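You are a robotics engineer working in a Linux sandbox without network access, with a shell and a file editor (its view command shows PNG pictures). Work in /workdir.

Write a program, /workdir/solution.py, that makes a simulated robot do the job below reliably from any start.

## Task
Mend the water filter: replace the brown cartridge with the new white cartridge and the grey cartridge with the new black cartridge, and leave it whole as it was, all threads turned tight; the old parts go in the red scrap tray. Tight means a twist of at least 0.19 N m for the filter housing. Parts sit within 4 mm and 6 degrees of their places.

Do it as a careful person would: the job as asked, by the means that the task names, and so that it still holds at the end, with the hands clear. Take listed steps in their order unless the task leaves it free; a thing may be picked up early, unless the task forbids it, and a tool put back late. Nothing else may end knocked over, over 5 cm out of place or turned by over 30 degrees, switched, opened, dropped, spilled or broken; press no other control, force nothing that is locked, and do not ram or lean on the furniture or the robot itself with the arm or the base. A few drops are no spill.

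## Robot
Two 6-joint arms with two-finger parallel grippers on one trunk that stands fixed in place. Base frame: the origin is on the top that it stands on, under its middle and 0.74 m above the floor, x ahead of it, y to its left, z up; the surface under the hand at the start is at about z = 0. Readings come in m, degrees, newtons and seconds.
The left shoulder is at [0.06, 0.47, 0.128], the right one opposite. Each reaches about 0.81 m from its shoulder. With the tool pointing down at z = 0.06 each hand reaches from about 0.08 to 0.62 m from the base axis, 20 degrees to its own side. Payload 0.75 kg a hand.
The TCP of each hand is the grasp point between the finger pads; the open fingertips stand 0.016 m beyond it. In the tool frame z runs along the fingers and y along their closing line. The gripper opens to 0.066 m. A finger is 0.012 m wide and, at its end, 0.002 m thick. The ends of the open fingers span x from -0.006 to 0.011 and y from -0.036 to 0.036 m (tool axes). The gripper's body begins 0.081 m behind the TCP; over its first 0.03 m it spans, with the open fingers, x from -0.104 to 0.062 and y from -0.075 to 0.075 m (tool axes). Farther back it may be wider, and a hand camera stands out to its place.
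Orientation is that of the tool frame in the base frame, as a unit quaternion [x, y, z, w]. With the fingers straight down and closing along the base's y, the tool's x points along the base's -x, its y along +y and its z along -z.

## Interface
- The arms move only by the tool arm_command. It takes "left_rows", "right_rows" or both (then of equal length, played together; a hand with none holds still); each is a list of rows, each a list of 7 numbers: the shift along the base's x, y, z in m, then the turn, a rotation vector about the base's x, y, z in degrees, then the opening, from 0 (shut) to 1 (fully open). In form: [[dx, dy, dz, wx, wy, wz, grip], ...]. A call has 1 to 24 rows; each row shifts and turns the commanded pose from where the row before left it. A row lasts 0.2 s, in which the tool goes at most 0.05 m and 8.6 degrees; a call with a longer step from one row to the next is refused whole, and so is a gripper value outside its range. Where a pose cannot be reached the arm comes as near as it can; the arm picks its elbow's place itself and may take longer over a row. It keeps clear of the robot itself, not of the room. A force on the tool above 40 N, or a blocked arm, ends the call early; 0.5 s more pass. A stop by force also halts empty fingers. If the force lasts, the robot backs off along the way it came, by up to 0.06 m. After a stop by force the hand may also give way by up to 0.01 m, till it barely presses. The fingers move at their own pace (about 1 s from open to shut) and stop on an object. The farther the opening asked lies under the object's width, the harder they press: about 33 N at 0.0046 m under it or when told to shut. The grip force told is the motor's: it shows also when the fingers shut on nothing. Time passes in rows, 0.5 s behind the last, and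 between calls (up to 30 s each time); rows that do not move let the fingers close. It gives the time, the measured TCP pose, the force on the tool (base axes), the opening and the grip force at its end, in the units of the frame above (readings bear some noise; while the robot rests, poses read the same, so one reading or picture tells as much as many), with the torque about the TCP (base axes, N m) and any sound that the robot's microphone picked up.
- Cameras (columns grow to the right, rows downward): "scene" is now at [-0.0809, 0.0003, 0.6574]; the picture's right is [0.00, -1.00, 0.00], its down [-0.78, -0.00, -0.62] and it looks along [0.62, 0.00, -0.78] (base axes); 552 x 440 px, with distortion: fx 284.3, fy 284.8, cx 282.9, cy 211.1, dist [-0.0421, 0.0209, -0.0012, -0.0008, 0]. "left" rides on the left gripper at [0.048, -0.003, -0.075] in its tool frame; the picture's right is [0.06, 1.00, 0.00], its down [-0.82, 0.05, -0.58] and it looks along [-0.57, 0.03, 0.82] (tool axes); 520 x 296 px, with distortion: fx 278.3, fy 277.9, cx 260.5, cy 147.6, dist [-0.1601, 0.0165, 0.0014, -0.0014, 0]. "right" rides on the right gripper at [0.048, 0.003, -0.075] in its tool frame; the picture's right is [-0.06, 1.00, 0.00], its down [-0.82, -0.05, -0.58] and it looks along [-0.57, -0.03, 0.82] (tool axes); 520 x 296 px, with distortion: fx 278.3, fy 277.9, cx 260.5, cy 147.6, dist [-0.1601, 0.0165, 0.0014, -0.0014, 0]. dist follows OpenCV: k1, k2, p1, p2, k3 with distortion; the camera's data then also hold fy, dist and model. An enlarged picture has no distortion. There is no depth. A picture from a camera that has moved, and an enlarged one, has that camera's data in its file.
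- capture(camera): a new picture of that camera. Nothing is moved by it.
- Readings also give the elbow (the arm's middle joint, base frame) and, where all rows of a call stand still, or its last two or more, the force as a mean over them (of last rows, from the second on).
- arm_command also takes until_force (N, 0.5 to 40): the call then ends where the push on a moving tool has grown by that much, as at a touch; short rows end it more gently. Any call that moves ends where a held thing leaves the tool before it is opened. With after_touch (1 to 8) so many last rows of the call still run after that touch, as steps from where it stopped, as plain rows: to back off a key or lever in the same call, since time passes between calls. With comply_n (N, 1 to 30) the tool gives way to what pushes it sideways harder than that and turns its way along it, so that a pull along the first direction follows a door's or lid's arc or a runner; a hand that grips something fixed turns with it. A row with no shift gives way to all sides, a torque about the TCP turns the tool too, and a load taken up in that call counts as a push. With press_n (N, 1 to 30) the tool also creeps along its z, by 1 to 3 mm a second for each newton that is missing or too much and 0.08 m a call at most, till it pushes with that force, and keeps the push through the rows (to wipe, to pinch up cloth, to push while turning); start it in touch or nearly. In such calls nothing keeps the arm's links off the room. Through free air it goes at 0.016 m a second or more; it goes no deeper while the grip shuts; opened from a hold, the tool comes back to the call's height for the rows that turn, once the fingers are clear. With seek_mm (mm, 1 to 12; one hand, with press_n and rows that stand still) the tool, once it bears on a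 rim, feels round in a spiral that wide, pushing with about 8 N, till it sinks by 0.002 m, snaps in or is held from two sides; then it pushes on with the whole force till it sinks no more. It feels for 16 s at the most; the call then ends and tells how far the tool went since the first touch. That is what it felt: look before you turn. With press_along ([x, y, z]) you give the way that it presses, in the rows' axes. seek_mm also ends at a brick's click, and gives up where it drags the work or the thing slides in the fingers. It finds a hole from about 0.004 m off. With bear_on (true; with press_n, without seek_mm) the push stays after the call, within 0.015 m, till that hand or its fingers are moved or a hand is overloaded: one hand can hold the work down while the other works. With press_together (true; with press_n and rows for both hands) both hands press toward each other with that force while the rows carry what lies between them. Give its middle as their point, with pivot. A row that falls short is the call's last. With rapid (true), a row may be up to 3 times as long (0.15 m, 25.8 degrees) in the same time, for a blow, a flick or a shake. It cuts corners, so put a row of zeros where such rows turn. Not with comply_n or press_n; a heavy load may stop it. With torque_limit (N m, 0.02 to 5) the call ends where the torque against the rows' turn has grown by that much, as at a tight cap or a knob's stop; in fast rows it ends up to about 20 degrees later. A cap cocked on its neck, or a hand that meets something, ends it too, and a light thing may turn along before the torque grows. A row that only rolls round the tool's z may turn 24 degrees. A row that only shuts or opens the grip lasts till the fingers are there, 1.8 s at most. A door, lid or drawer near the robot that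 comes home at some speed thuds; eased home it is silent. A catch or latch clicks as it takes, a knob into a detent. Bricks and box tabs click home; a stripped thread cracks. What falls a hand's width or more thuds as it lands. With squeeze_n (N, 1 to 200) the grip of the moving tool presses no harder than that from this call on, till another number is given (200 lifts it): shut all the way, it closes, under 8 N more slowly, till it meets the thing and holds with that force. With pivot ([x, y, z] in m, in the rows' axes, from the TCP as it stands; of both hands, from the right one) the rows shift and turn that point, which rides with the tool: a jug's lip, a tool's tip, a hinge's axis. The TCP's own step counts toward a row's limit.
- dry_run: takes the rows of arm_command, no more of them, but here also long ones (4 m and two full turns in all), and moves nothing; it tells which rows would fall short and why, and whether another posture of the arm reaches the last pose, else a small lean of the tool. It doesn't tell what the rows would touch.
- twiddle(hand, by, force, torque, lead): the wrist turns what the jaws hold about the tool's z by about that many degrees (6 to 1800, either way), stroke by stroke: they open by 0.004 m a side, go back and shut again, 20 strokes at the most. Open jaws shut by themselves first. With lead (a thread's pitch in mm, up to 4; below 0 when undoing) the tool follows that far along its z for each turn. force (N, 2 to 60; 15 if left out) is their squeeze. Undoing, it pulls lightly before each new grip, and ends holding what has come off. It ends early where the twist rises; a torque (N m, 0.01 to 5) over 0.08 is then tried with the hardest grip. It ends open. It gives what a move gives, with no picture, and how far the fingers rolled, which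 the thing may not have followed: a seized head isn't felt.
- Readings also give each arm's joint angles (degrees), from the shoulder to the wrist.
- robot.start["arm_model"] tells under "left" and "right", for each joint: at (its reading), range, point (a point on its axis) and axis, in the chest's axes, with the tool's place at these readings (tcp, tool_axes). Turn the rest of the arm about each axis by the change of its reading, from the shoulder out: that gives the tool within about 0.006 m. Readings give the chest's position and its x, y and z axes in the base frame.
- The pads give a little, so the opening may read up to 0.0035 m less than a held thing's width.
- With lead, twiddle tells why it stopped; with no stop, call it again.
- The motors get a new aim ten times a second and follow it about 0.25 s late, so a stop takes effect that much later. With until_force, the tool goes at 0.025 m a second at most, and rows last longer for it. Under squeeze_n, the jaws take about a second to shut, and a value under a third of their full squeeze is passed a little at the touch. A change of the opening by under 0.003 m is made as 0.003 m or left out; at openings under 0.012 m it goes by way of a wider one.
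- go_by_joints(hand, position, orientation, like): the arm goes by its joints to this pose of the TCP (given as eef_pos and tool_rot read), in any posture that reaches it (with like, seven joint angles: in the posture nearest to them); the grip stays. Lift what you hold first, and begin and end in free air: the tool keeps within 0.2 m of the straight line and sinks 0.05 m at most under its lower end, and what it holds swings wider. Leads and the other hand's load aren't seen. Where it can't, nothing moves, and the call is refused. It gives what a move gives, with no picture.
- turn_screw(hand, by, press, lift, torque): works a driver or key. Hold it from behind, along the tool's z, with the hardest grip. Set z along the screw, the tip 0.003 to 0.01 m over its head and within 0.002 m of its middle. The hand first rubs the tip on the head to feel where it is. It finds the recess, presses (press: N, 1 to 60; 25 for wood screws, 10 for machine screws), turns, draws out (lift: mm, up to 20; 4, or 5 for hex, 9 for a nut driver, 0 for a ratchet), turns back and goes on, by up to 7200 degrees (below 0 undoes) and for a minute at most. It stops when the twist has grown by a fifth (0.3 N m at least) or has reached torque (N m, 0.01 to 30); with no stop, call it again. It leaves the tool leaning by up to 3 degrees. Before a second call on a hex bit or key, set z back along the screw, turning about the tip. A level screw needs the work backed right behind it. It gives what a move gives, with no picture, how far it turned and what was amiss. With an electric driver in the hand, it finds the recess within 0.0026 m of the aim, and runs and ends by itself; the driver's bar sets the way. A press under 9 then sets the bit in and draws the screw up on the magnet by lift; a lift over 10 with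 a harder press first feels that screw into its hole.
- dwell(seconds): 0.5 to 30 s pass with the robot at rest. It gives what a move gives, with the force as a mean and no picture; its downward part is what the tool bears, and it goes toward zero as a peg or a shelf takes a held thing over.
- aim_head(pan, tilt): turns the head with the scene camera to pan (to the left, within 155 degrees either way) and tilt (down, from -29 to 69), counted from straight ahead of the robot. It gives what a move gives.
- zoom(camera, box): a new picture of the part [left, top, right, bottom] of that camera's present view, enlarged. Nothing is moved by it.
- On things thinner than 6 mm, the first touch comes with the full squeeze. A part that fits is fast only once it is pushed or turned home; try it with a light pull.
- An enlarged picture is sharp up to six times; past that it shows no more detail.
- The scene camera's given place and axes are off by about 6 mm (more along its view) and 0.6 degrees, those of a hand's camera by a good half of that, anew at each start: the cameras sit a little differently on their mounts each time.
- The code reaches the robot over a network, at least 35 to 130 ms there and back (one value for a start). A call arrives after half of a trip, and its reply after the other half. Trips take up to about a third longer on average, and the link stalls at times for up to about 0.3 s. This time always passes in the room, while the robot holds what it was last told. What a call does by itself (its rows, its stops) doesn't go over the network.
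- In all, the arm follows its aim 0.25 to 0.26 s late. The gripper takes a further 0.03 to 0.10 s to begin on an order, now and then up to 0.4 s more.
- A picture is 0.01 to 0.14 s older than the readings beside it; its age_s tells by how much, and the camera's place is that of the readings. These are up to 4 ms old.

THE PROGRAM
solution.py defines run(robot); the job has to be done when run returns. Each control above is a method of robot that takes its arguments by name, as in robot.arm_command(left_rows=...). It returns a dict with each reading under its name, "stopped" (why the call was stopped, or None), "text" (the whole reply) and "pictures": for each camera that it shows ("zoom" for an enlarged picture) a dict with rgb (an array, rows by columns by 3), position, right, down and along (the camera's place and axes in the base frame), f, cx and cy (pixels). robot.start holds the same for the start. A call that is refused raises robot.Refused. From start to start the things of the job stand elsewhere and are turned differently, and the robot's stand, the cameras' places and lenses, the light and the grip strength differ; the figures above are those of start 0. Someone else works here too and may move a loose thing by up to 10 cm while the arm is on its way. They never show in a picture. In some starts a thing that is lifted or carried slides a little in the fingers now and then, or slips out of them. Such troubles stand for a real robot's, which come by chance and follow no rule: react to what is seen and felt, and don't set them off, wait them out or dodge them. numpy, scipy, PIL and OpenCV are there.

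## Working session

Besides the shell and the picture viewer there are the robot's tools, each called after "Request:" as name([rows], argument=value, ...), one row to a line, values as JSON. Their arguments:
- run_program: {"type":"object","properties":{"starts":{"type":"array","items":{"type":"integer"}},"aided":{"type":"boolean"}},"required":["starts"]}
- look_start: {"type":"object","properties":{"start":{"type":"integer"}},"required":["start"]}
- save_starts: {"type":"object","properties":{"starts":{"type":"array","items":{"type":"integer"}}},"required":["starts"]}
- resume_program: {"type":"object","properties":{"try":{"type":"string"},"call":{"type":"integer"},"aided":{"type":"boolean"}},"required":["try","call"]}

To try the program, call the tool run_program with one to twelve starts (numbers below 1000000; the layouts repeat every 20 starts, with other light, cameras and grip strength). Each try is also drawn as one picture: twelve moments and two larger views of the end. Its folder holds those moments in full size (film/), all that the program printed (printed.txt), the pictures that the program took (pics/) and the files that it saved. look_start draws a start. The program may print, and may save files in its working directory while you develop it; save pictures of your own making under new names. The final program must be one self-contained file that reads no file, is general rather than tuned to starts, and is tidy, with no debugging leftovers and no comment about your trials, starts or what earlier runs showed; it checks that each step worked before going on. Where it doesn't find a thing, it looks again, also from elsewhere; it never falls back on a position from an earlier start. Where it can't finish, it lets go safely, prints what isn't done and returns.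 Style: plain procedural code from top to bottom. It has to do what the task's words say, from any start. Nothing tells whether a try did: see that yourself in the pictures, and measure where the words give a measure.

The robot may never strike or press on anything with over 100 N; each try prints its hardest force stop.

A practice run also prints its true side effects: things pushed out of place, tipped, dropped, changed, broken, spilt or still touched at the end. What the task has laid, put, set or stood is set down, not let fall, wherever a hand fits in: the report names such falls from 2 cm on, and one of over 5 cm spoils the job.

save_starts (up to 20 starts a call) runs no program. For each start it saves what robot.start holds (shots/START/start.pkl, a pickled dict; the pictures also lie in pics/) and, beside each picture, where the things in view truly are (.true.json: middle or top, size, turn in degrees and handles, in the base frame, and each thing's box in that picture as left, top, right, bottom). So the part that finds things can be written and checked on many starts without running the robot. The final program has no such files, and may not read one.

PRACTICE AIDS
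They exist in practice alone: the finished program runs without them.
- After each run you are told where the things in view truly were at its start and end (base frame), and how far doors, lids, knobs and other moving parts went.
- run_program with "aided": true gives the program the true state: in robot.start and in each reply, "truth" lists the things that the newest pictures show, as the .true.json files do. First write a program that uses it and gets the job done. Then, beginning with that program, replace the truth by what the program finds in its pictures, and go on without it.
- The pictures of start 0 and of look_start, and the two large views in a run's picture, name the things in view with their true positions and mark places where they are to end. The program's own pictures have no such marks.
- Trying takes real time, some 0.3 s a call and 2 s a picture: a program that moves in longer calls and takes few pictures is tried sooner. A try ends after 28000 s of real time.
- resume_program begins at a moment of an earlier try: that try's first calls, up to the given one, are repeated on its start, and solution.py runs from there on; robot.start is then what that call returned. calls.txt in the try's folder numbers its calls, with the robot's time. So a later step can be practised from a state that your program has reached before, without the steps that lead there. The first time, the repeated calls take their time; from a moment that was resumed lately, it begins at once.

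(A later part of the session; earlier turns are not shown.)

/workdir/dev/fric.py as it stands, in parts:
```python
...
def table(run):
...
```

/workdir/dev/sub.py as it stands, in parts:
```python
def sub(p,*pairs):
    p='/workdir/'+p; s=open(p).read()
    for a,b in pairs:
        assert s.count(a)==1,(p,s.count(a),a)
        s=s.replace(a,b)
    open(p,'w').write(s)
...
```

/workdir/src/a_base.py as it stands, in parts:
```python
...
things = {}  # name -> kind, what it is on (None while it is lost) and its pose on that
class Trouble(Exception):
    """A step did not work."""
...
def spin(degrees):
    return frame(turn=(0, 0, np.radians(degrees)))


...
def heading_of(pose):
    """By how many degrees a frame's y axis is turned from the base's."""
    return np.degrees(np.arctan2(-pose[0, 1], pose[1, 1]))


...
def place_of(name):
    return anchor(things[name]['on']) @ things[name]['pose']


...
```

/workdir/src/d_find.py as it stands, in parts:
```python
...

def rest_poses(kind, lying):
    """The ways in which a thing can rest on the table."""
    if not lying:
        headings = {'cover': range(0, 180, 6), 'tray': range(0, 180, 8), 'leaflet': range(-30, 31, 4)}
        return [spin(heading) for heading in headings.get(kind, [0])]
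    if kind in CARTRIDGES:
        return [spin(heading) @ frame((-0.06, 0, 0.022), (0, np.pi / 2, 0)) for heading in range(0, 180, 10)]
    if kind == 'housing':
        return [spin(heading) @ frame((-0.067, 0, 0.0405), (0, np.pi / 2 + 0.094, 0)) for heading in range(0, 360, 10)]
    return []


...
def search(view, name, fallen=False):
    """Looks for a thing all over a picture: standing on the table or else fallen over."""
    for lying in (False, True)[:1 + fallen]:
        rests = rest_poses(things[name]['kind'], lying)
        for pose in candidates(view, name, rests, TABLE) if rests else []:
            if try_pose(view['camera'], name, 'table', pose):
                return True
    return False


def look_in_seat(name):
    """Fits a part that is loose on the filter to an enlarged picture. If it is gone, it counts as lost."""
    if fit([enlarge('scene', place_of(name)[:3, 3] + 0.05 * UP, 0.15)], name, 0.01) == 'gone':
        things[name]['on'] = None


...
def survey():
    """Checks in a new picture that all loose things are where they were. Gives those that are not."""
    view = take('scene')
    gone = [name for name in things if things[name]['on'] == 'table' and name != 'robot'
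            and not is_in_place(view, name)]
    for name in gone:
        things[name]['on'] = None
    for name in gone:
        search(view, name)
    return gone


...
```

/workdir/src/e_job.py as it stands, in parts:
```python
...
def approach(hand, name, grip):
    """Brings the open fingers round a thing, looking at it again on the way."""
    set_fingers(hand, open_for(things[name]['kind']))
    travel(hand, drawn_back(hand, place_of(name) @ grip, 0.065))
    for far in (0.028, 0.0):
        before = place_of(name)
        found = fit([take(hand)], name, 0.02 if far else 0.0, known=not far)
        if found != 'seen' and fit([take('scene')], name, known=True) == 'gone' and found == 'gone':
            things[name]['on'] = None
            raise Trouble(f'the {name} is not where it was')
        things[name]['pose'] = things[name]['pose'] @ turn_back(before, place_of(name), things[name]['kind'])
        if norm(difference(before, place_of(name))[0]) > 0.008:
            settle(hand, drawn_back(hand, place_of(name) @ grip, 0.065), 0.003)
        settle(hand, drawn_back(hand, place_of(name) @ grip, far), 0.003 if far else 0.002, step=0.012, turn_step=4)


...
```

```bash
cd /workdir && sed -n 331,640p src/e_job.py
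```

```text
        put(option['hand'], name, where, onward)
    raise Trouble(f'the {name} does not stay where it is put')


# ------------------------------------------------------------------------------------ threads

def on_neck(name, height):
    """Records that a housing sits this high on its neck. Gives the frame of its foot."""
    height = np.clip(height, HOUSING_TIGHT, HOUSING_LOOSE)
    things[name].update(on='socket', pose=frame((*state['seat'][name][:2, 3], height)))
    return frame(place_of(name)[:3, 3])


def thread_height(name):
    """Measures how high a housing sits on its neck."""
    things[name]['on'] = 'socket'
    look_in_seat(name)
    if not things[name]['on']:
        things[name]['fast'] = False
        raise Trouble(f'the {name} is not upright on its neck')
    return things[name]['pose'][2, 3]


def plan_strokes(name):
    """The hand, the grip and the sweep (degrees) that suit turning a housing on its neck."""
    foot, best = frame(place_of(name)[:3, 3] * (1, 1, 0) + HOUSING_LOOSE * UP), (np.inf,)
    for hand in HANDS:
        for tilt in (0, 3, 6, 10, 15, 20, 25):
            grip = frame((0, 0, PINCH['housing'])) @ leaning(tilt) @ frame((0, 0, -0.008))
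            for middle, sweep in grid(range(-120, 121, 15), (190, 150, 120, 90)):
                tools = np.array([foot @ spin(middle + sweep * share) @ grip for share in np.linspace(-0.5, 0.5, 9)])
                cost = strain(hand, tools).max() + tilt * sweep / 700 + 600 / sweep
                if cost < best[0]:
                    cost += crowding(room(hand, raised(tools, -0.009), 0.066, skip=[name]).min() + 0.01)
                    best = min(best, (cost, hand, spin(middle) @ grip, sweep), key=lambda option: option[0])
    if not np.isfinite(best[0]):
        raise Trouble(f'no hand can turn the {name}')
    return best[1:]


def reach_for_knob(name, way):
    """Brings a hand to a housing that is to be turned left (way 1) or right (-1)."""
    hand, grip, sweep = plan_strokes(name)
    foot = on_neck(name, thread_height(name))
    grip = spin(-way * sweep / 2) @ grip
    approach(hand, name, inv(place_of(name)) @ foot @ grip)
    return hand, grip, way * sweep


def turn_hand(hand, grip, degrees, rise=0.0, **options):
    """Turns the hand about the axis of what it has in this grip. Gives True if the twist stopped it."""
    foot = anchor(hand) @ inv(grip)
    return move(hand, [foot @ frame(rise * share * UP) @ spin(degrees * share) @ grip
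                       for share in np.linspace(0, 1, int(abs(degrees) / 24) + 2)[1:]], lead=0, **options)


def stroke(hand, name, grip, sweep, **options):
    """Takes hold of a housing's knob and turns it by sweep degrees, following the thread."""
    height = things[name]['pose'][2, 3]
    start = on_neck(name, height) @ grip
    way = np.sign(sweep)
    done = (way * (heading_of(anchor(hand)) - heading_of(start)) + 60) % 360 - 60
    if done > 10:
        turn_hand(hand, grip, -way * done, turn_step=8.4)
    shift, turn = difference(anchor(hand), start)
    if norm(shift) > 0.0025 or norm(turn[:2]) > 0.03:
        settle(hand, start, 0.002)
    grasp(hand, name)
    rise = on_neck(name, height + sweep / 360 * THREAD_PITCH)[2, 3] - height
    return turn_hand(hand, grip, sweep, rise, **options)


def thread_left(name):
    """Measures by how many degrees a housing has to be turned to come free."""
    return (HOUSING_LOOSE - on_neck(name, thread_height(name))[2, 3]) / THREAD_PITCH * 360


def unscrew(name):
    """Undoes a housing so far that a little of its thread still holds it upright."""
    counted = thread_left(name) - 80
    if counted < 60:
        return
    hand, grip, sweep = reach_for_knob(name, 1)
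    for _ in range(int(2000 / sweep)):
        degrees = min(max(counted, thread_left(name) - 110), sweep)
        if degrees < 30:
            return back_off(hand)
        stroke(hand, name, grip, degrees, turn_step=8.4)
        set_fingers(hand, 0.066)
        counted -= degrees
    raise Trouble(f'the {name} does not come loose')


def twist_off(hand, name, grip):
    """Undoes the last of a housing's thread in strokes that end in the grip for lifting it."""
    place = place_of(name)
    tools = np.array([place @ spin(-degrees) @ grip for degrees in range(30, 91, 15)])
    fine = (strain(hand, tools) < 4) & (room(hand, tools, 0.066, skip=[name]) > 0.008)
    sweep = max(15 + 15 * np.cumprod(fine).sum(), 30)
    for _ in range(600 // sweep):
        settle(hand, place @ spin(-sweep) @ grip, 0.002)
        grasp(hand, name)
        note(name, hand, place @ spin(-sweep))
        turn_hand(hand, grip, sweep, turn_step=5, torque_limit=0.6, expected=['torque'])
        if comes_up(hand, name, 20):
            return
        bear(hand, 0)
        note(name, 'socket', place)
        set_fingers(hand, 0.066)
    raise Trouble(f'the {name} does not come off its neck')


def tighten(name):
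    """Turns a housing down till the twist has risen. Gives whether it is then home."""
    hand, grip, sweep = reach_for_knob(name, -1)
    for _ in range(int(1900 / -sweep)):
        height = on_neck(name, thread_height(name))[2, 3]
        nearly_home = height < HOUSING_TIGHT + 0.0008 - sweep / 360 * THREAD_PITCH
        stopped = stroke(hand, name, grip, sweep, turn_step=1.6 if nearly_home else 6.1,
                         torque_limit=0.3, expected=['torque'])
        for _ in range(10 if stopped else 0):
            if state['reply'][hand + '_ft_torque'][2] > TIGHTENING:
                break
            turn_hand(hand, grip, -1)
        twist = state['reply'][hand + '_ft_torque'][2]
        set_fingers(hand, 0.066)
        if twist > TIGHTENING:
            break
    is_home = twist > TIGHTENING and thread_height(name) < HOUSING_TIGHT + 0.0015
    if is_home:
        on_neck(name, HOUSING_TIGHT)
        things[name]['on'] = 'filter'
    back_off(hand)
    go_home(hand)
    return is_home


# ------------------------------------------------------------------------------------ the job

def begin(robot):
    start = robot.start
    state.update(robot=robot, reply=start, views={}, heard='', grip=dict.fromkeys(HANDS, 1.0),
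                 lag=dict.fromkeys(HANDS, np.zeros(6)))
    state['shoulder'] = {hand: np.add(start['chest position'], start['arm_model'][hand]['point'][1]) for hand in HANDS}
    state['aim'] = {hand: reading(hand) for hand in HANDS}
    state['camera'] = {hand: inv(reading(hand)) @ as_view(hand, start['pictures'][hand])['told'] for hand in HANDS}


def start_afresh():
    """Sets up the things as not yet found, and the robot's errors as not yet known."""
    state.update(errors=np.zeros(MOVE.stop), doubt=np.diag(FIRST_DOUBT ** 2), under={},
                 seat={'cover': frame((0, 0, COVER_SEAT))})
    for kind in ('filter', 'cover', 'tray', 'leaflet', 'robot'):
        things[kind] = {'kind': kind, 'on': 'table' if kind == 'robot' else None, 'pose': np.eye(4)}
    for kind in CARTRIDGES:
        things[kind + ' cartridge'] = {'kind': kind, 'on': None, 'pose': np.eye(4)}
    things['cover'].update(pose=state['seat']['cover'], fast=True)
    for side, y in zip(HANDS, SOCKETS):
        things[side + ' housing'] = {'kind': 'housing', 'on': None, 'pose': frame((0, y, HOUSING_TIGHT)), 'fast': True}
        state['seat'][side + ' housing'] = frame((0, y, HOUSING_LOOSE))


def get_ready():
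    start_afresh()
    for hand in HANDS:
        go_home(hand)
    ask('aim_head', pan=0, tilt=54)
    find_filter()
    for hand in HANDS:
        find_fingers(hand)
    look_round()
    for hand in HANDS:
        calibrate(hand)


def look_round():
    view = take('scene')
    for name in ('tray', 'leaflet', 'black cartridge', 'white cartridge'):
        if not things[name]['on']:
            search(view, name)


def take_cover_off():
    if things['cover']['on'] == 'filter':
        things['cover']['on'] = 'socket'
    bring('cover', 'table')
    look_round()
    for hand in HANDS:
        calibrate(hand)
    tell_cartridges_apart()


def tell_cartridges_apart():
    """Sees through the clear housings which socket holds the brown cartridge."""
    view = enlarge('scene', anchor('filter')[:3, 3] + 0.11 * UP, 0.15)
    redness = []
    for y in SOCKETS:
        points = apply(inv(eye(view)) @ anchor('filter'), grid([-0.02], y + np.linspace(-0.008, 0.008, 5), np.linspace(0.085, 0.11, 5)))
        redness.append(np.median(tone(colours(view, pixels(view, points)[None]))[0] @ (1, -1, 0)))
    swaps = [('brown cartridge', 'white cartridge'), ('grey cartridge', 'black cartridge')]
    for (old, new), side, y in zip(swaps if redness[0] > redness[1] else swaps[::-1], HANDS, SOCKETS):
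        state['seat'][old] = state['seat'][new] = frame((0, y, CARTRIDGE_SEAT))
        state['under'][side + ' housing'] = new
        things[old].update(on='socket', pose=state['seat'][old])


def put_housing_on(name):
    """Screws a housing on over its new cartridge. If it does not get tight, it is taken off again."""
    if things[name]['on'] == 'table':
        bring(state['under'][name], 'seat')
    bring(name, 'seat')
    if things[name]['on'] != 'filter' and not tighten(name):
        bring(name, 'table')
        raise Trouble(f'the {name} does not get tight')


def free_hand(hand):
    """Brings a hand home after trouble. What it holds is left in its seat or stood on the table."""
    name = load_of(hand)
    if name and not is_holding(hand, name):
        things[name]['on'] = name = None
    if name:
        place, kind = place_of(name), things[name]['kind']
        shift = difference(anchor('filter') @ state['seat'].get(name, frame(UP)), place)[0]
        if norm(shift[:2]) < 0.006 and shift[2] < 0.012:
            lower(hand, raised(anchor(hand), -shift[2]))
            release(hand, name, 'socket')
        else:
            if norm(shift[:2]) < 0.03 or place[2, 3] < 0.03:
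                slide(hand, name, place, max(lift_height(kind, 'socket') - shift[2], 0) if norm(shift[:2]) < 0.03 else 0.04)
            put(hand, name, 'table')
    elif norm(reading(hand)[:3, 3] - HOME[hand][:3, 3]) > 0.04:
        set_fingers(hand, min(state['reply'][hand + '_opening'] + 0.028, 0.066))
        back_off(hand)
    go_home(hand)


def recover():
    for _ in range(3):
        try:
            ask('dwell', seconds=1.5)
            for hand in sorted(HANDS, key=lambda side: not load_of(side)):
                free_hand(hand)
            return True
        except Trouble as trouble:
            print(f'While freeing the hands: {trouble}')
    return False


def let_go():
    """Sets down whatever is still held, right where it is."""
    for hand in filter(load_of, HANDS):
        name = load_of(hand)
        try:
            lower(hand, raised(anchor(hand), -place_of(name)[2, 3]))
            release(hand, name, 'table')
        except Trouble as trouble:
            print(f'While letting go of the {name}: {trouble}')


def attempt(step, *arguments):
    """Does a step. After trouble it frees the hands, looks again and tries anew."""
    for _ in range(5):
        try:
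            step(*arguments)
            return True
        except Trouble as trouble:
            print(f'Trouble: {trouble}')
            if not recover():
                break
    return False


STEPS = [('finding the filter', get_ready),
         ('taking the cover off', take_cover_off),
         ('taking the left housing off', bring, 'left housing', 'table'),
         ('taking the right housing off', bring, 'right housing', 'table'),
         ('scrapping the brown cartridge', bring, 'brown cartridge', 'tray'),
         ('fitting the white cartridge', bring, 'white cartridge', 'seat'),
         ('scrapping the grey cartridge', bring, 'grey cartridge', 'tray'),
         ('fitting the black cartridge', bring, 'black cartridge', 'seat'),
         ('screwing the left housing on', put_housing_on, 'left housing'),
         ('screwing the right housing on', put_housing_on, 'right housing'),
         ('putting the cover on', bring, 'cover', 'seat'),
         ('checking on the brown cartridge', bring, 'brown cartridge', 'tray'),
         ('checking on the grey cartridge', bring, 'grey cartridge', 'tray')]


def run(robot):
    begin(robot)
    work(0)


def work(first):
    for number, (_, step, *arguments) in list(enumerate(STEPS))[first:]:
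        if not attempt(step, *arguments):
            let_go()
            print('Not done: ' + ', '.join(entry[0] for entry in STEPS[number:]))
            return
    print('The filter is mended.')
```

```bash
cd /workdir && cat src/b_see.py; cat dev/tail.py; cat build.sh; cat dev/exp_unscrew.py; cat dev/exp_press.py; cat dev/sub.py; cat tr.sh
```

```text
# ------------------------------------------------------------------------------------ seeing

NEAR = 0.02

# How far a thing may be from its recorded pose (shift, turn), by what it is on. A part is on
# 'filter' when it is fast there, and in 'socket' while it is loose.
PLAY = {'table': (0.03, 0.03, 0.0007, 0.005, 0.005, 0.3),
        'socket': (0.003, 0.003, 0.01, 0.03, 0.03, 0.1),
        **dict.fromkeys(HANDS, (0.005, 0.0015, 0.006, 0.03, 0.15, 0.04))}
KNOWN = (0.002, 0.002, 0.001, 0.01, 0.01, 0.03)  # the same, once it has been seen from close by


def as_view(camera, picture):
    told = np.eye(4)
    told[:3] = np.column_stack([picture[key] for key in ('right', 'down', 'along', 'position')])
    return {'camera': camera, 'told': told, 'arms': arms_now(), 'rgb': picture['rgb'].astype(np.float32),
            'f': np.array([picture['f'], picture.get('fy', picture['f'])]),
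            'centre': np.array([picture['cx'], picture['cy']]), 'dist': picture.get('dist', [0] * 5)}


def take(camera):
    state['views'][camera] = as_view(camera, ask('capture', camera=camera)['pictures'][camera])
    return state['views'][camera]


def enlarge(camera, point, half):
    """A picture of the surroundings of a point, half metres wide to each side."""
    view = state['views'][camera]
    seen = apply(inv(eye(view)), [point])
    size = np.array(view['rgb'].shape[1::-1], float)
    reach = size * min(half * view['f'][0] / seen[0, 2] / size[0], 0.5)
    middle = np.clip(pixels(view, seen)[0], reach, size - reach)
    box = [float(v) for v in np.r_[middle - reach, middle + reach]]
    return as_view(camera, ask('zoom', camera=camera, box=box)['pictures']['zoom'])


def eye(view, errors=None):
    """The true frame of the camera."""
    errors = state['errors'] if errors is None else errors
    camera, told = view['camera'], view['told']
    if camera in HANDS:
        told = anchor(camera, errors, view['arms']) @ inv(view['arms'][camera][0]) @ told
    return told @ frame(*errors[MOUNT[camera]].reshape(2, 3))


def pixels(view, points):
    """Where points, given in the camera's frame, lie in the picture."""
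    x, y = np.clip(points[:, :2] / np.maximum(points[:, 2:], 1e-3), -1.4, 1.4).T
    k1, k2, p1, p2, _ = view['dist']
    r2 = x * x + y * y
    bend = 1 + k1 * r2 + k2 * r2 * r2
    bent = [x * bend + 2 * p1 * x * y + p2 * (r2 + 2 * x * x), y * bend + p1 * (r2 + 2 * y * y) + 2 * p2 * x * y]
    return view['centre'] + view['f'] * np.stack(bent, -1)


def colours(view, spots):
    """The picture's colours at a table of pixel positions; NaN outside it."""
    spots = spots.astype(np.float32)
    return cv2.remap(view['rgb'], spots[..., 0], spots[..., 1], cv2.INTER_LINEAR, borderValue=(np.nan,) * 3)


def tone(rgb):
    """Redness, blueness and lightness, on a scale that the light's strength hardly changes."""
    red, green, blue = np.moveaxis(np.log(rgb + 12), -1, 0)
    return np.stack([red - green, blue - green, (red + green + blue) / 3], -1)


def is_black(rgb):
    return rgb.max(-1) < 58


def looks(rgb, colour):
    red, blue, light = np.moveaxis(tone(rgb), -1, 0)
    if colour == 'blue':
        return (blue - red > 0.4) & (blue > 0.1)
    if colour == 'green':
        return (red < -0.45) & (blue < -0.1)
    if colour == 'red':
        return red > 0.7
    if colour == 'brown':
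        return (red > 0.08) & (red < 0.65) & (blue < -0.25)
    if colour in ('white', 'grey'):
        return (abs(red) < 0.22) & (abs(blue) < 0.4) & (light > (4.5 if colour == 'white' else 3.9))
    return is_black(rgb) if colour == 'black' else light < 5.0


def is_edge(inside, outside, colour):
    """Whether two colours fit the inner and the outer side of a piece's outline."""
    step = tone(inside) - tone(outside)
    if colour == 'hole':
        return step[..., 2] < -0.35
    if colour in ('white', 'grey', 'brown'):
        weight = (1, 1, 0.5 if colour == 'brown' else 0)
        return looks(inside, colour) & (norm(step * weight, axis=-1) > 0.15)
    return looks(inside, colour) & ~looks(outside, colour) & (norm(step, axis=-1) > 0.2)


def is_hidden(inside, outside, colour):
    """Whether the picture's border or the black arm covers this bit of an outline."""
    hidden = np.isnan(inside[..., 0] + outside[..., 0])
    if colour not in ('hole', 'black'):
        hidden |= is_black(inside)
    if colour != 'green':
        hidden |= is_black(outside)
    return hidden


def in_front(corners):
    """The corners of a convex piece, cut off where it comes too near the camera's plane."""
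    far, near = corners[corners[:, 2] > NEAR], corners[corners[:, 2] <= NEAR][:, None]
    cuts = near + (far - near) * (NEAR - near[..., 2:]) / (far[:, 2:] - near[..., 2:])
    return np.vstack([far, cuts.reshape(-1, 3)])


def outline(view, seen_at, wanted):
    """Points along the outlines of the wanted things, where nothing else covers them.

    seen_at gives the pose of each thing in the camera's frame. The result lists, for each piece,
    the thing, the colour, the points in the camera's frame and the outward normals in the picture.
    """
    solids = []
    for name, pose in seen_at.items():
        for part in SHAPES[things[name]['kind']]:
            corners = in_front(apply(pose, part['corners']))
            if len(corners):
                flat = corners[:, :2] / corners[:, 2:] * view['f'][0]
                order = cv2.convexHull(flat.astype(np.float32), returnPoints=False)[:, 0]
                sides = np.roll(flat[order], -1, 0) - flat[order]
                solids.append((name, part, corners[order], flat[order], sides, unit(sides[:, ::-1] * (1, -1))))
    result = []
    for name, part, corners, hull, sides, normals in solids:
        if name not in wanted or not part['colour']:
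            continue
        real = np.maximum(corners[:, 2], np.roll(corners[:, 2], -1)) > NEAR + 1e-6
        ends = np.r_[0, np.cumsum(np.minimum(norm(sides, axis=1), 600) * real)]
        count = int(np.clip(ends[-1] / 3, 10, 120))
        along = (np.arange(count) + 0.5) * ends[-1] / count
        side = np.searchsorted(ends, along) - 1
        share = ((along - ends[side]) / np.diff(ends)[side])[:, None]
        points = corners[side] * (1 - share) + np.roll(corners, -1, 0)[side] * share
        flat = points[:, :2] / points[:, 2:] * view['f'][0]
        nearest, alike = np.full(count, np.inf), np.zeros(count, bool)
        for other, cover, _, rim, _, outward in solids:
            if rim is hull or (rim.min(0) > flat.max(0) + 3).any() or (rim.max(0) < flat.min(0) - 3).any():
                continue
            back = inv(seen_at[other])
            slope = points @ back[:3, :3].T @ FACES.T
            entry = np.where(slope < 0, (cover['bounds'] - FACES @ back[:3, 3]) / np.minimum(slope, -1e-9), 0).max(1)
            nearer = ((flat @ outward.T - (rim * outward).sum(1)).max(1) < 3) & (entry < nearest)
            nearest[nearer], alike[nearer] = entry[nearer], cover['colour'] == part['colour']
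        free = ~alike & (nearest > 1 - 0.002 / points[:, 2]) & (norm(points[:, :2], axis=1) < 1.2 * points[:, 2])
        if free.any():
            result.append((name, part['colour'], points[free], normals[side][free]))
    return result


def shift_scores(view, rims, shifts):
    """How well an outline fits the picture, for each of many shifts (in pixels)."""
    found = visible = total = 0
    for _, colour, points, normals in rims:
        width = np.clip((0.003 if colour == 'hole' else 0.005) * view['f'][0] / points[:, 2:], 1.5, 6)
        spots = pixels(view, points) + shifts[:, None]
        inside, outside = colours(view, spots - normals * width), colours(view, spots + normals * width)
        shown = ~is_hidden(inside, outside, colour)
        found = found + (is_edge(inside, outside, colour) & shown).sum(1)
        visible, total = visible + shown.sum(1), total + len(points)
    return found / (0.6 * visible + 0.4 * total + 1e-9) + np.zeros(len(shifts))


def find_edges(view, spots, normals, colour, reach):
    """Looks along each normal for the edge: how far out it lies, whether found, whether visible."""
    steps = np.arange(-reach - 4, reach + 5.0)
    strip = colours(view, spots[:, None] + steps[:, None] * normals[:, None])
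    inside, outside = (strip[:, 1:-7] + strip[:, 2:-6]) / 2, (strip[:, 6:-2] + strip[:, 7:-1]) / 2
    hidden = is_hidden(inside, outside, colour)
    sharpness = norm((tone(strip[:, 3:-5]) - tone(strip[:, 5:-3])) * (1, 1, 0.5), axis=-1)
    score = np.where(is_edge(inside, outside, colour) & ~hidden, sharpness * np.exp(-(steps[4:-4] / reach) ** 2), 0)
    row, best = np.arange(len(spots)), np.nan_to_num(score).argmax(1)
    for _ in range(2):
        low, rise = outside[row, best] ** 2, inside[row, best] ** 2 - outside[row, best] ** 2
        window = strip[row[:, None], best[:, None] + np.arange(1, 8)] ** 2 - low[:, None]
        filled = np.clip((window * rise[:, None]).sum(-1) / ((rise * rise).sum(-1)[:, None] + 1e-6), 0, 1)
        offset = steps[best + 4] - 3.5 + filled.sum(1)
        best = np.clip(np.round(np.nan_to_num(offset)).astype(int) + reach, 0, 2 * reach)
    found = (np.nan_to_num(score).max(1) > 0) & np.isfinite(offset)
    return offset, found, found | ~hidden[:, reach]


def seen_poses(view, errors, names, loose):
    """The poses of things in the camera's frame, with the loose one moved as estimated."""
    back = inv(eye(view, errors))
    anchors = {on: back @ anchor(on, errors, view['arms']) for on in {things[name]['on'] for name in names}}
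    poses = {}
    for name in names:
        on, pose = things[name]['on'], things[name]['pose']
        poses[name] = anchors[on] @ (moved(name, errors) if name == loose else pose)
    return poses


def moved(name, errors):
    pose = things[name]['pose']
    shift, turn = errors[MOVE].reshape(2, 3)
    return about(np.zeros(3) if things[name]['on'] in HANDS else pose[:3, 3], turn, shift) @ pose


def mark_edges(view, errors, wanted, loose, width, search):
    """Pairs the outlines' points with the edges in the picture, within width metres of them.

    With search (metres), the outline that is in doubt is first slid over the picture.
    """
    poses = seen_poses(view, errors, [name for name in things if things[name]['on'] and name != 'robot'], loose)
    rims = outline(view, poses, wanted)
    slid = [rim for rim in rims if loose in (None, rim[0])]
    shift = np.zeros(2)
    if search and slid:
        scale = view['f'][0] / np.mean([rim[2][:, 2].mean() for rim in slid])
        steps = np.linspace(-search, search, 2 * int(search / min(0.004, 5 / scale)) + 1)
        shifts = grid(steps, steps)
        scores = shift_scores(view, slid, shifts * scale) - 0.1 * norm(shifts, axis=1) / search
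        shift = shifts[scores.argmax()] * scale
    marks = []
    for name, colour, points, normals in rims:
        scale = view['f'][0] / points[:, 2].mean()
        spots = pixels(view, points) + shift * (loose in (None, name))
        offset, found, visible = find_edges(view, spots, normals, colour, int(np.clip(width * scale, 3, 16)))
        marks.append({'name': name, 'points': apply(inv(poses[name]), points)[found], 'normals': normals[found],
                      'edges': (spots + offset[:, None] * normals)[found], 'visible': visible.sum(),
                      'all': len(points), 'noise': np.hypot(0.5, 0.0003 * scale), 'scale': scale})
    return marks


def misses(views, marks, errors, loose):
    """How far each marked point lies from its edge, in units of its noise."""
    result = [np.zeros(0)]
    for view, view_marks in zip(views, marks):
        poses = seen_poses(view, errors, {mark['name'] for mark in view_marks}, loose)
        for mark in view_marks:
            gap = pixels(view, apply(poses[mark['name']], mark['points'])) - mark['edges']
            result.append((gap * mark['normals']).sum(1) / mark['noise'])
    return np.concatenate(result)


def fit(views, name, search=0.0, strict=False, known=False):
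    """Matches a thing, and the filter with it, to pictures taken at one moment.

    If the thing is there, its pose and the robot's errors are brought up to date. Gives 'seen',
    'gone' or, where too little of it would show, 'hidden'.
    """
    firm = [other for other in things if things[other]['on'] == 'filter']
    loose = None if name in firm or name == 'fingers' else name
    judged = firm if name in firm else [name]
    play = np.minimum(PLAY[things[name]['on']] if loose else 1.0, KNOWN if known else np.ones(6))
    doubt = np.diag(np.r_[DRIFT, SLACK_DOUBT, play] ** 2)
    doubt[:LASTING, :LASTING] += state['doubt']
    errors, weight_before = state['errors'].copy(), inv(doubt)
    for width, slide in ((0.007, search), (0.005, 0), (0.003, 0), (0.0015, 0)):
        marks = [mark_edges(view, errors, firm + [name], loose, width, slide) for view in views]
        for tolerance in (1e3 if slide else 4, width / 0.001, width / 0.0015):
            miss = misses(views, marks, errors, loose)
            slopes = np.stack([misses(views, marks, errors + 1e-5 * one, loose) - miss
                               for one in np.eye(len(errors))], 1) / 1e-5
            trust = 0.15 / (1 + (miss / tolerance) ** 2)
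            weight = weight_before + slopes.T @ (slopes * trust[:, None])
            errors -= np.linalg.solve(weight, slopes.T @ (trust * miss) + weight_before @ (errors - state['errors']))
    marks = [[mark for mark in view_marks if mark['name'] in judged] for view_marks in marks]
    allowed = [np.full(len(mark['edges']), max(5 if name in ('tray', 'leaflet') else 2, 0.0012 * mark['scale'] / mark['noise']))
               for view_marks in marks for mark in view_marks]
    matched = (abs(misses(views, marks, errors, loose)) < np.concatenate([[]] + allowed)).sum()
    visible, whole = [sum(mark[key] for view_marks in marks for mark in view_marks) for key in ('visible', 'all')]
    change = (errors - state['errors'])[:LASTING]
    surprise = change @ weight_before[:LASTING, :LASTING] @ change
    state['last fit'] = 'm/v/w %d/%d/%d sur %.0f' % (matched, visible, whole, surprise)  # DEV
    if visible < max(50 if strict else 12, 0.2 * whole):
        return 'hidden'
    if matched < (0.65 if strict else 0.5) * visible or surprise > 60:
        return 'gone'
    if things[name]['on'] == 'table':
        errors[MOVE] *= (1, 1, 0, 0, 0, 1)
    if loose:
        things[name]['pose'] = moved(name, errors)
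    state['errors'][:LASTING] = errors[:LASTING]
    state['doubt'] = inv(weight)[:LASTING, :LASTING]
    return 'seen'




# ======================================================================== DEV TAIL (not final)
import time as _time, traceback as _tb, pickle as _pk, os as _os, base64 as _b64, zlib as _zl
np.set_printoptions(precision=4, suppress=True, linewidth=220)
D = {'n': 0, 'depth': 0, 'truth': [], 'k': 0, 'log': None, 'views': []}
TRUE_NAME = {'cover': 'white filter cover', 'housing': 'filter housing', 'tray': 'red scrap tray', 'leaflet': 'leaflet', **{c: c + ' cartridge' for c in CARTRIDGES}}
HALF = {'cover': 0.036, 'housing': 0.067, 'tray': 0.02, 'leaflet': 0.133, **dict.fromkeys(CARTRIDGES, 0.06)}
def L(*a):
    if D['log'] is None: D['log'] = open('log.txt', 'w')
    print('  ' * D['depth'] + ' '.join(str(x) for x in a), file=D['log'], flush=True)
def _err(name):
    th = things.get(name)
    if not th or not th['on'] or th['kind'] not in TRUE_NAME: return ''
    P = place_of(name); c = apply(P, [(0, 0, HALF[th['kind']])])[0]
    ts = [t for t in D['truth'] if t['name'] == TRUE_NAME[th['kind']] and 'centre' in t]
    s = 'c=%s tilt=%.1f' % (c.round(4), angle(P[:3, 2], UP))
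    if th['kind'] in ('cover', 'tray', 'leaflet'): s += ' yaw=%.1f' % np.degrees(np.arctan2(P[1, 0], P[0, 0]))
    if ts:
        t = min(ts, key=lambda t: norm(c - t['centre']))
        s += ' ERR=%s ttilt=%s tyaw=%s' % (((c - t['centre']) * 1000).round(1), t['tilt'], t['yaw'])
    return s
_ask = ask
def ask(control, **k):
    r = _ask(control, **k); D['n'] += 1
    if 'truth' in r: D['truth'] = r['truth']
    if 'left_eef_pos' in r: D.setdefault('calls', []).append((D['n'], control, k, {a: b for a, b in r.items() if a not in ('pictures', 'text', 'truth')}))
    if 'left_eef_pos' in r:
        h = 'left' if 'left_rows' in k or k.get('hand') == 'left' else 'right'
        rows = np.array(k.get(h + '_rows', np.zeros((1, 7))))
        extra = [l for l in r['text'].split('\n') if not l.startswith(('clock', 'left_', 'right_', 'chest', 'head', 'left joints', 'right joints')) and l.strip()]
        L('#%d' % D['n'], control[:5], h[0], 't=%.1f' % r['clock'], 'n=%d' % len(rows), 'd', (rows[:, :3].sum(0) * 1000).round(1), rows[:, 3:6].sum(0).round(1), 'p', np.array(r[h + '_eef_pos']),
          'F', r[h + '_wrist_force'], 'T', r[h + '_ft_torque'], 'o', r[h + '_opening'], {a: b for a, b in k.items() if 'rows' not in a} or '', r['stopped'] or '', str(extra)[:300] if extra else '')
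    return r
def overlay(view, names, errors=None, loose=None):
    errors = state['errors'] if errors is None else errors
    im = cv2.resize(view['rgb'].astype(np.uint8), None, fx=2, fy=2, interpolation=cv2.INTER_LINEAR)
    poses = seen_poses(view, errors, [n for n in things if things[n]['on'] and n != 'robot'], loose)
    for n, colour, pts, nr in outline(view, poses, [n for n in things if things[n]['on']]):
        for u, v in pixels(view, pts):
            cv2.circle(im, (int(round((2 * u + 0.5) * 8)), int(round((2 * v + 0.5) * 8))), 8, (255, 0, 255) if n in names else (255, 255, 0), -1, cv2.LINE_AA, 3)
    return im
_fit = fit
def fit(views, name, *a, **k):
    t0 = _time.process_time(); D['k'] += 1
    snap = {'views': [dict(v, rgb=v['rgb'].astype(np.uint8)) for v in views], 'name': name, 'args': (a, k), 'things': {n: dict(t) for n, t in things.items()},
            'errors': state['errors'].copy(), 'doubt': state['doubt'].copy(), 'truth': D['truth'], 'reply': {q: state['reply'][q] for q in state['reply'] if q not in ('pictures', 'text')}, 'shoulder': state['shoulder']}
    r = _fit(views, name, *a, **k)
    L('FIT%03d' % D['k'], name, things[name]['on'], [v['camera'] + ('' if any(v['dist']) else 'Z') for v in views], '->', r, state.get('last fit', ''), _err(name if name != 'filter' else 'left housing'), 'cpu %.1f' % (_time.process_time() - t0))
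    if D.get('keep', True):
        for v in snap['views']: v['rgb'] = cv2.imencode('.png', v['rgb'])[1]
        _pk.dump(snap, open('fit%03d.pkl' % D['k'], 'wb'))
    return r
def checkpoint():
    keep = {k: v for k, v in state.items() if k not in ('robot', 'reply', 'views', 'bare view')}
    _pk.dump((keep, things), open('ck%04d.pkl' % D['n'], 'wb'))
def _wrap(fname, ck=False):
    f = globals()[fname]
    def g(*a, **k):
        if ck: checkpoint()
        t0 = _time.process_time()
        L('>', fname, *[x for x in a if isinstance(x, (str, int, float))], '(call %d)' % D['n']); D['depth'] += 1
        try:
            r = f(*a, **k)
        except Trouble as e:
            D['depth'] -= 1; L('!', fname, 'TROUBLE', e); raise
        D['depth'] -= 1
        show = r
        if fname == 'plan': show = [o and {q: (round(float(w), 2) if np.isscalar(w) and not isinstance(w, str) else w) for q, w in o.items() if np.isscalar(w)} for o in r]
        L('<', fname, 'cpu %.1f' % (_time.process_time() - t0), str(show)[:200].replace('\n', ' ') if isinstance(show, (str, float, bool, list)) else '', *[_err(x) for x in a if isinstance(x, str) and x in things])
        return r
    globals()[fname] = g
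for _n in 'unscrew twist_off comes_up put find_filter find_fingers calibrate search survey locate plan approach pick carry set_down seat release go_home travel lower plan_strokes thread_height stroke inspect grasp recover'.split():
    if _n in globals(): _wrap(_n)
for _n in 'bring tighten'.split(): _wrap(_n)
_attempt = attempt
def attempt(step, *a):
    checkpoint(); L('STEP', [i for i, e in enumerate(STEPS) if e[1] is step and e[2:] == a][:1], step.__name__, a, '(call %d)' % D['n'])
    return _attempt(globals()[step.__name__] if step.__name__ in globals() else step, *a)
_run = run
def run(robot):
    D['truth'] = robot.start.get('truth', [])
    try:
        _run(robot)
    except Exception as e:
        L(_tb.format_exc()); print('FAILED', repr(e)[:200], [f.name for f in _tb.extract_tb(e.__traceback__) if f.name not in ('g', 'run')])
    _pk.dump(({a: b for a, b in robot.start.items() if a != 'pictures'}, D.get('calls')), open('calls.pkl', 'wb'))
    print('calls', D['n'], 'clock', state['reply']['clock'], 'cpu %.0f' % _time.process_time())
#!/bin/bash
# ./build.sh [extra dev files...]  -> solution.py
cd /workdir; cat src/a_base.py src/b_see.py src/c_move.py src/d_find.py src/e_job.py "$@" > solution.py

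STEPS[4:] = []

def work(first):
    attempt(get_ready)
    things['cover']['on'] = 'socket'
    survey(); state['bare view'] = state['views']['scene']
    option, onward = plan('cover', 'seat')
    hand, name = option['hand'], 'cover'
    goal = anchor('filter') @ state['seat'][name]
    note(name, 'socket', option['pose']); approach(hand, name, option['grip']); grasp(hand, name); note(name, hand, place_of(name))
    print('hand', hand, 'filter', state['errors'][FILTER].round(3), 'tool z', anchor(hand)[:3, 2].round(2))
    F = lambda: np.array(state['reply'][hand + '_wrist_force'])
    for method in 'ZPMZPB':
        L('METHOD', method)
        z0 = reading(hand)[2, 3]; state['heard'] = ''
        pulls = []
        for i in range(16):
            nudge(hand, 0.005 * UP); pulls.append(F()[2])
            if reading(hand)[2, 3] > z0 + 0.006: break
        print(' pull', state['heard'], 'steps', i + 1, 'min Fz', min(pulls))
        inspect(hand, name); slide(hand, name, goal, 0.02); inspect(hand, name)
        settle(hand, raised(goal, 0.02) @ inv(things[name]['pose']))
        state['heard'] = ''
        left = lower(hand, goal @ inv(things[name]['pose']))
        T0 = reading(hand); trace = []; total = np.zeros(6)
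        for i in range(25 if method != 'P' else 7):
            if 'snap' in state['heard']: break
            J = jacobian(hand, reading(hand)); b = J @ (-J[2] / JOINT_STIFFNESS); b = b / abs(b[2]) * 0.003
            z = np.r_[0, 0, -0.002, 0, 0, 0]
            if method == 'P':
                stop = send(hand, [np.zeros(6)] * 12, expected=['limit', 'snap'], press_n=min(8 + 4 * i, 30), press_along=[0, 0, -1])
            else:
                step = {'Z': z, 'B': b, 'M': (z + b) / 2}[method]; total += step
                stop = send(hand, [step], expected=['limit'])
            trace.append(F())
            if stop: print('  STOP', state['reply']['stopped'][:80]); total[:] = 0; break
        s, t = difference(T0, reading(hand))
        print(method, 'left %.1f' % (left * 1000), state['heard'], 'n', len(trace), 'total', (total[2] * 1000).round(), 'last F', [f.tolist() for f in trace[-2:]], 'max', max([norm(f) for f in trace] + [0]).round(1) if trace else 0, 'moved', (s * 1000).round(1), np.degrees(t).round(1))
        state['heard'] = ''
        send(hand, [-total]); ask('dwell', seconds=0.5)
        print('   after', F(), state['heard'])
        state['lag'][hand] = np.zeros(6)
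def sub(p,*pairs):
    p='/workdir/'+p; s=open(p).read()
    for a,b in pairs:
        assert s.count(a)==1,(p,s.count(a),a)
        s=s.replace(a,b)
    open(p,'w').write(s)
def cut(p,start,end,new):
    p='/workdir/'+p; s=open(p).read(); a=s.index(start); b=s.index(end,a) if end else len(s)
    open(p,'w').write(s[:a]+new+s[b:])
#!/bin/bash
# ./tr.sh RUN PATTERN BEFORE [nth]
grep -n "$2" runs/$1/log.txt | sed -n "${4:-1}p" | cut -d: -f1 | { read n; sed -n "$((n-$3)),$((n+${A:-0}))p" runs/$1/log.txt; } | sed 's/  */ /g; s/arm_c //; s/\[ /[/g; s/ \]/]/g; s/cpu [0-9.]*//; s/tyaw=.*//' | cut -c1-${W:-170}
```

```bash
cd /workdir && python3 - <<'E'
exec(open('/workdir/dev/sub.py').read())
sub('src/a_base.py',('''def ask(control''','''def lose(name):
    """Records that a thing is not where it was. Its last place in the room is kept."""
    things[name].update(on=None, pose=place_of(name))


def ask(control'''))
sub('src/d_find.py',
('''def rest_poses(kind, lying):
    """The ways in which a thing can rest on the table."""
    if not lying:
        headings = {'cover': range(0, 180, 6), 'tray': range(0, 180, 8), 'leaflet': range(-30, 31, 4)}
        return [spin(heading) for heading in headings.get(kind, [0])]
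''','''def rest_poses(name, lying):
    """The ways in which a lost thing can rest on the table, turned no farther than need be."""
    kind = things[name]['kind']
    if not lying:
        turns = {'cover': range(-87, 90, 6), 'tray': range(-88, 90, 8), 'leaflet': range(-30, 31, 4)}
        return [spin(heading_of(things[name]['pose']) + turn) for turn in turns.get(kind, [0])]
'''),
("rests = rest_poses(things[name]['kind'], lying)","rests = rest_poses(name, lying)"),
("""name, 0.01) == 'gone':
        things[name]['on'] = None""","""name, 0.01) == 'gone':
        lose(name)"""),
("""    for name in gone:
        things[name]['on'] = None""","""    for name in gone:
        lose(name)"""))
sub('src/e_job.py',
("""            things[name]['on'] = None
            raise Trouble(f'the {name} is not where it was')""","""            lose(name)
            raise Trouble(f'the {name} is not where it was')"""),
("""        things[name]['on'] = name = None
""","""        lose(name)
        name = None
"""))
E
grep -n "'on'\] = " src/*.py; grep -n "TROUBLE\|STEP" runs/034_start57/log.txt | cut -c1-150
```

```text
src/d_find.py:161:            things[name]['on'] = 'filter'
src/d_find.py:165:            things[name]['on'] = None
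src/e_job.py:346:    things[name]['on'] = 'socket'
src/e_job.py:462:        things[name]['on'] = 'filter'
src/e_job.py:515:        things['cover']['on'] = 'socket'
1:STEP [0] get_ready () (call 0)
178:STEP [1] take_cover_off () (call 92)
350:STEP [2] bring ('left housing', 'table') (call 179)
603:STEP [3] bring ('right housing', 'table') (call 304)
814:STEP [4] bring ('brown cartridge', 'tray') (call 402)
928:STEP [5] bring ('white cartridge', 'seat') (call 448)
987:      ! travel TROUBLE stopped in row 7 (right hand): the held thing left the tool; the commanded pose is now the measured one
988:    ! carry TROUBLE stopped in row 7 (right hand): the held thing left the tool; the commanded pose is now the measured one
989:  ! put TROUBLE stopped in row 7 (right hand): the held thing left the tool; the commanded pose is now the measured one
990:! bring TROUBLE stopped in row 7 (right hand): the held thing left the tool; the commanded pose is now the measured one
1146:STEP [6] bring ('grey cartridge', 'tray') (call 564)
1268:STEP [7] bring ('black cartridge', 'seat') (call 618)
1495:STEP [8] put_housing_on ('left housing',) (call 733)
1572:      ! travel TROUBLE stopped in row 6 (right hand): the held thing left the tool; the commanded pose is now the measured one
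1573:    ! carry TROUBLE stopped in row 6 (right hand): the held thing left the tool; the commanded pose is now the measured one
1574:  ! put TROUBLE stopped in row 6 (right hand): the held thing left the tool; the commanded pose is now the measured one
1575:! bring TROUBLE stopped in row 6 (right hand): the held thing left the tool; the commanded pose is now the measured one
1619:      ! travel TROUBLE the left hand falls short
1620:    ! approach TROUBLE the left hand falls short
1621:  ! pick TROUBLE the left hand falls short
1622:! bring TROUBLE the left hand falls short
1638:    ! travel TROUBLE the left hand falls short
1639:  ! go_home TROUBLE the left hand falls short
```

```bash
cd /workdir && sed -n '1590,1660p' runs/034_start57/log.txt | sed 's/  */ /g; s/arm_c //; s/\[ /[/g; s/ \]/]/g; s/cpu [0-9.]*//' | cut -c1-220; ls runs | tail -14
```

```text
> bring left housing seat (call 772)
 > survey (call 772)
 FIT283 cover table ['scene'] -> seen m/v/w 126/135/135 sur 0 c=[0.1033 -0.1832 0.036] tilt=0.0 yaw=-60.3 
 FIT284 tray table ['scene'] -> seen m/v/w 21/21/21 sur 0 c=[0.3218 -0.4203 0.02] tilt=0.0 yaw=-0.6 
 FIT285 leaflet table ['scene'] -> seen m/v/w 72/76/76 sur 0 c=[0.6374 0.2138 0.133] tilt=0.0 yaw=3.6 
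 FIT286 brown cartridge table ['scene'] -> seen m/v/w 42/49/49 sur 0 c=[0.3216 -0.4642 0.064] tilt=0.0 
 FIT287 grey cartridge table ['scene'] -> seen m/v/w 39/39/47 sur 0 c=[0.3203 -0.3755 0.064] tilt=0.0 
 FIT288 right housing table ['scene'] -> seen m/v/w 33/40/51 sur 0 c=[0.2188 -0.5997 0.067] tilt=0.0 
 < survey  []
 > locate left housing (call 773)
 FIT289 left housing socket ['sceneZ'] -> gone m/v/w 36/177/177 sur 0 c=[0.3529 -0.026 0.117] tilt=21.0 
 FIT290 left housing socket ['sceneZ'] -> gone m/v/w 19/150/157 sur 0 c=[0.3501 -0.0329 0.117] tilt=21.0 
 FIT291 left housing socket ['sceneZ'] -> gone m/v/w 21/160/163 sur 0 c=[0.3501 -0.0477 0.117] tilt=21.0 
 FIT292 left housing socket ['sceneZ'] -> gone m/v/w 31/181/181 sur 0 c=[0.3776 -0.0402 0.124] tilt=0.0 
 > search left housing (call 779)
 FIT293 left housing table ['sceneZ'] -> hidden m/v/w 0/6/155 sur 0 c=[0.269 -0.705 0.067] tilt=0.0 
 FIT294 left housing table ['sceneZ'] -> gone m/v/w 41/126/195 sur 0 c=[0.173 -0.507 0.067] tilt=0.0 
 FIT295 left housing table ['sceneZ'] -> seen m/v/w 185/202/204 sur 0 c=[0.1752 0.1426 0.0342] tilt=95.4 
 < search  True c=[0.1752 0.1426 0.0342] tilt=95.4
 < locate  c=[0.1752 0.1426 0.0342] tilt=95.4
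 > plan left housing seat (call 782)
 < plan  [{'hand': 'left', 'picking': 4.1, 'placing': 3.35}, None] c=[0.1752 0.1426 0.0342] tilt=95.4
 > go_home right (call 782)
 < go_home  
 > pick left left housing (call 782)
 > approach left left housing (call 782)
 #783 l t=1045.6 n=1 d [0. 0. 0.] [0. 0. 0.] p [0.2894 0.501 0.3395] F [-1.1, -0.7, -0.4] T [-0.01, 0.0, 0.04] o 0.0661 
 > travel left (call 783)
 #784 l t=1056.1 n=22 d [-180.6 -191.7 -19.2] [-55.5 18.6 134.8] p [0.1457 0.3547 0.3266] F [1.2, -2.5, 7.5] T [0.1, 0.1, -0.07] o 0.0661 ['left hand out of reach, approached as far as the arm can: row 18 (row 18: joint 
 ! travel TROUBLE the left hand falls short
 ! approach TROUBLE the left hand falls short
 ! pick TROUBLE the left hand falls short
! bring TROUBLE the left hand falls short
> recover (call 784)
 #785 dwell r t=1058.1 n=1 d [0. 0. 0.] [0. 0. 0.] p [0.2844 -0.5116 0.3451] F [-1.3, 1.1, -0.9] T [-0.01, -0.03, 0.02] o 0.0661 {'seconds': 1.5} 
 #786 l t=1058.9 n=1 d [0. 0. 0.] [0. 0. 0.] p [0.1466 0.355 0.3265] F [2.2, -1.6, 5.5] T [0.12, 0.11, -0.04] o 0.0661 
 #787 l t=1060.1 n=6 d [-29.6 19.4 35.7] [0.9 2.6 -0.4] p [0.1423 0.3599 0.3382] F [1.5, -2.5, -5.3] T [-0.21, -0.09, -0.09] o 0.0661 ['left hand out of reach, approached as far as the arm can: row 3 (row 3: joint 6 at i
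 #788 dwell r t=1062.2 n=1 d [0. 0. 0.] [0. 0. 0.] p [0.2845 -0.5116 0.345] F [-1.0, 0.7, -0.1] T [-0.02, -0.01, 0.02] o 0.0661 {'seconds': 1.5} 
 #789 l t=1063.0 n=1 d [0. 0. 0.] [0. 0. 0.] p [0.1413 0.3596 0.3389] F [0.8, -1.8, -4.2] T [-0.15, -0.06, -0.09] o 0.0661 
 #790 l t=1063.9 n=6 d [-31.2 22.8 35.3] [1.3 1.9 -0.2] p [0.1336 0.363 0.3451] F [1.0, -2.7, -5.0] T [-0.19, -0.09, -0.08] o 0.0661 ["left hand out of reach, approached as far as the arm can: row 2 (row 2: the arm can't
 #791 dwell r t=1066.0 n=1 d [0. 0. 0.] [0. 0. 0.] p [0.2845 -0.5117 0.345] F [-0.5, -0.4, -0.5] T [-0.01, -0.02, -0.02] o 0.0661 {'seconds': 1.5} 
 #792 l t=1066.8 n=1 d [0. 0. 0.] [0. 0. 0.] p [0.1338 0.3631 0.3461] F [1.2, -2.2, -3.0] T [-0.11, -0.17, -0.2] o 0.0661 
 #793 l t=1068.6 n=6 d [-23.5 31.2 42.5] [-1.5 -0.3 -0.5] p [0.109 0.3969 0.39] F [1.1, 0.3, -7.6] T [-0.17, -0.15, 0.03] o 0.0661 
 #794 l t=1069.4 n=1 d [4.3 -7.7 -6.4] [2.2 0.3 -0.9] p [0.1109 0.3944 0.3874] F [-3.5, 2.5, 1.8] T [0.17, 0.18, 0.0] o 0.0661 
 #795 l t=1070.2 n=1 d [2.4 -5.2 -3.8] [1.1 0.7 -0.2] p [0.114 0.3889 0.385] F [-2.6, 2.0, -0.9] T [-0.14, -0.08, -0.09] o 0.0661 
 > go_home left (call 795)
 > travel left 0.02 (call 795)
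 #796 l t=1072.2 n=17 d [225.8 -217.8 -48.9] [44.2 -14.4 -106.9] p [0.12 0.3805 0.3833] F [-3.7, 2.4, 2.9] T [0.02, -0.4, -0.52] o 0.0661 ['left hand out of reach, approached as far as the arm can: row 1 (row 1: joint 6 
 ! travel TROUBLE the left hand falls short
 ! go_home TROUBLE the left hand falls short
< recover  False
033_start52
033_start58
034_start46
034_start48
034_start50
034_start51
034_start53
034_start54
034_start55
034_start56
034_start57
034_start59
034_start60
034_start78
```

```bash
cd /workdir && cat mkresume.py; ls runs/034_start57 | grep -v "^fit" | head -40; tail -3 runs/034_start57/calls.txt; grep -n "^ *77[0-3]" runs/034_start57/calls.txt | cut -c1-200
```

```text
# python3 mkresume.py RUN CALL STEP -> dev/resume.py
import sys,base64,zlib
run,call,step=sys.argv[1],int(sys.argv[2]),int(sys.argv[3])
b=base64.b64encode(zlib.compress(open(f'/workdir/runs/{run}/ck{call:04d}.pkl','rb').read())).decode()
open('/workdir/dev/resume.py','w').write(f'''
def _run(robot):
    keep, th = _pk.loads(_zl.decompress(_b64.b64decode("{b}")))
    state.update(keep); things.update(th); state.update(robot=robot, views={{}}); D['n'] = {call} + 0
    ask('dwell', seconds=0.5)
    work({step})
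''')
calls.pkl
calls.txt
ck0000.pkl
ck0092.pkl
ck0179.pkl
ck0304.pkl
ck0402.pkl
ck0448.pkl
ck0564.pkl
ck0618.pkl
ck0733.pkl
film
film.png
log.txt
pics
printed.txt
solution.py
794 1069.4 s arm_command
795 1070.2 s arm_command
796 1072.2 s arm_command
770:770 1023.4 s arm_command
771:771 1027.7 s arm_command
772:772 1028.9 s arm_command
773:773 1029.0 s capture
```

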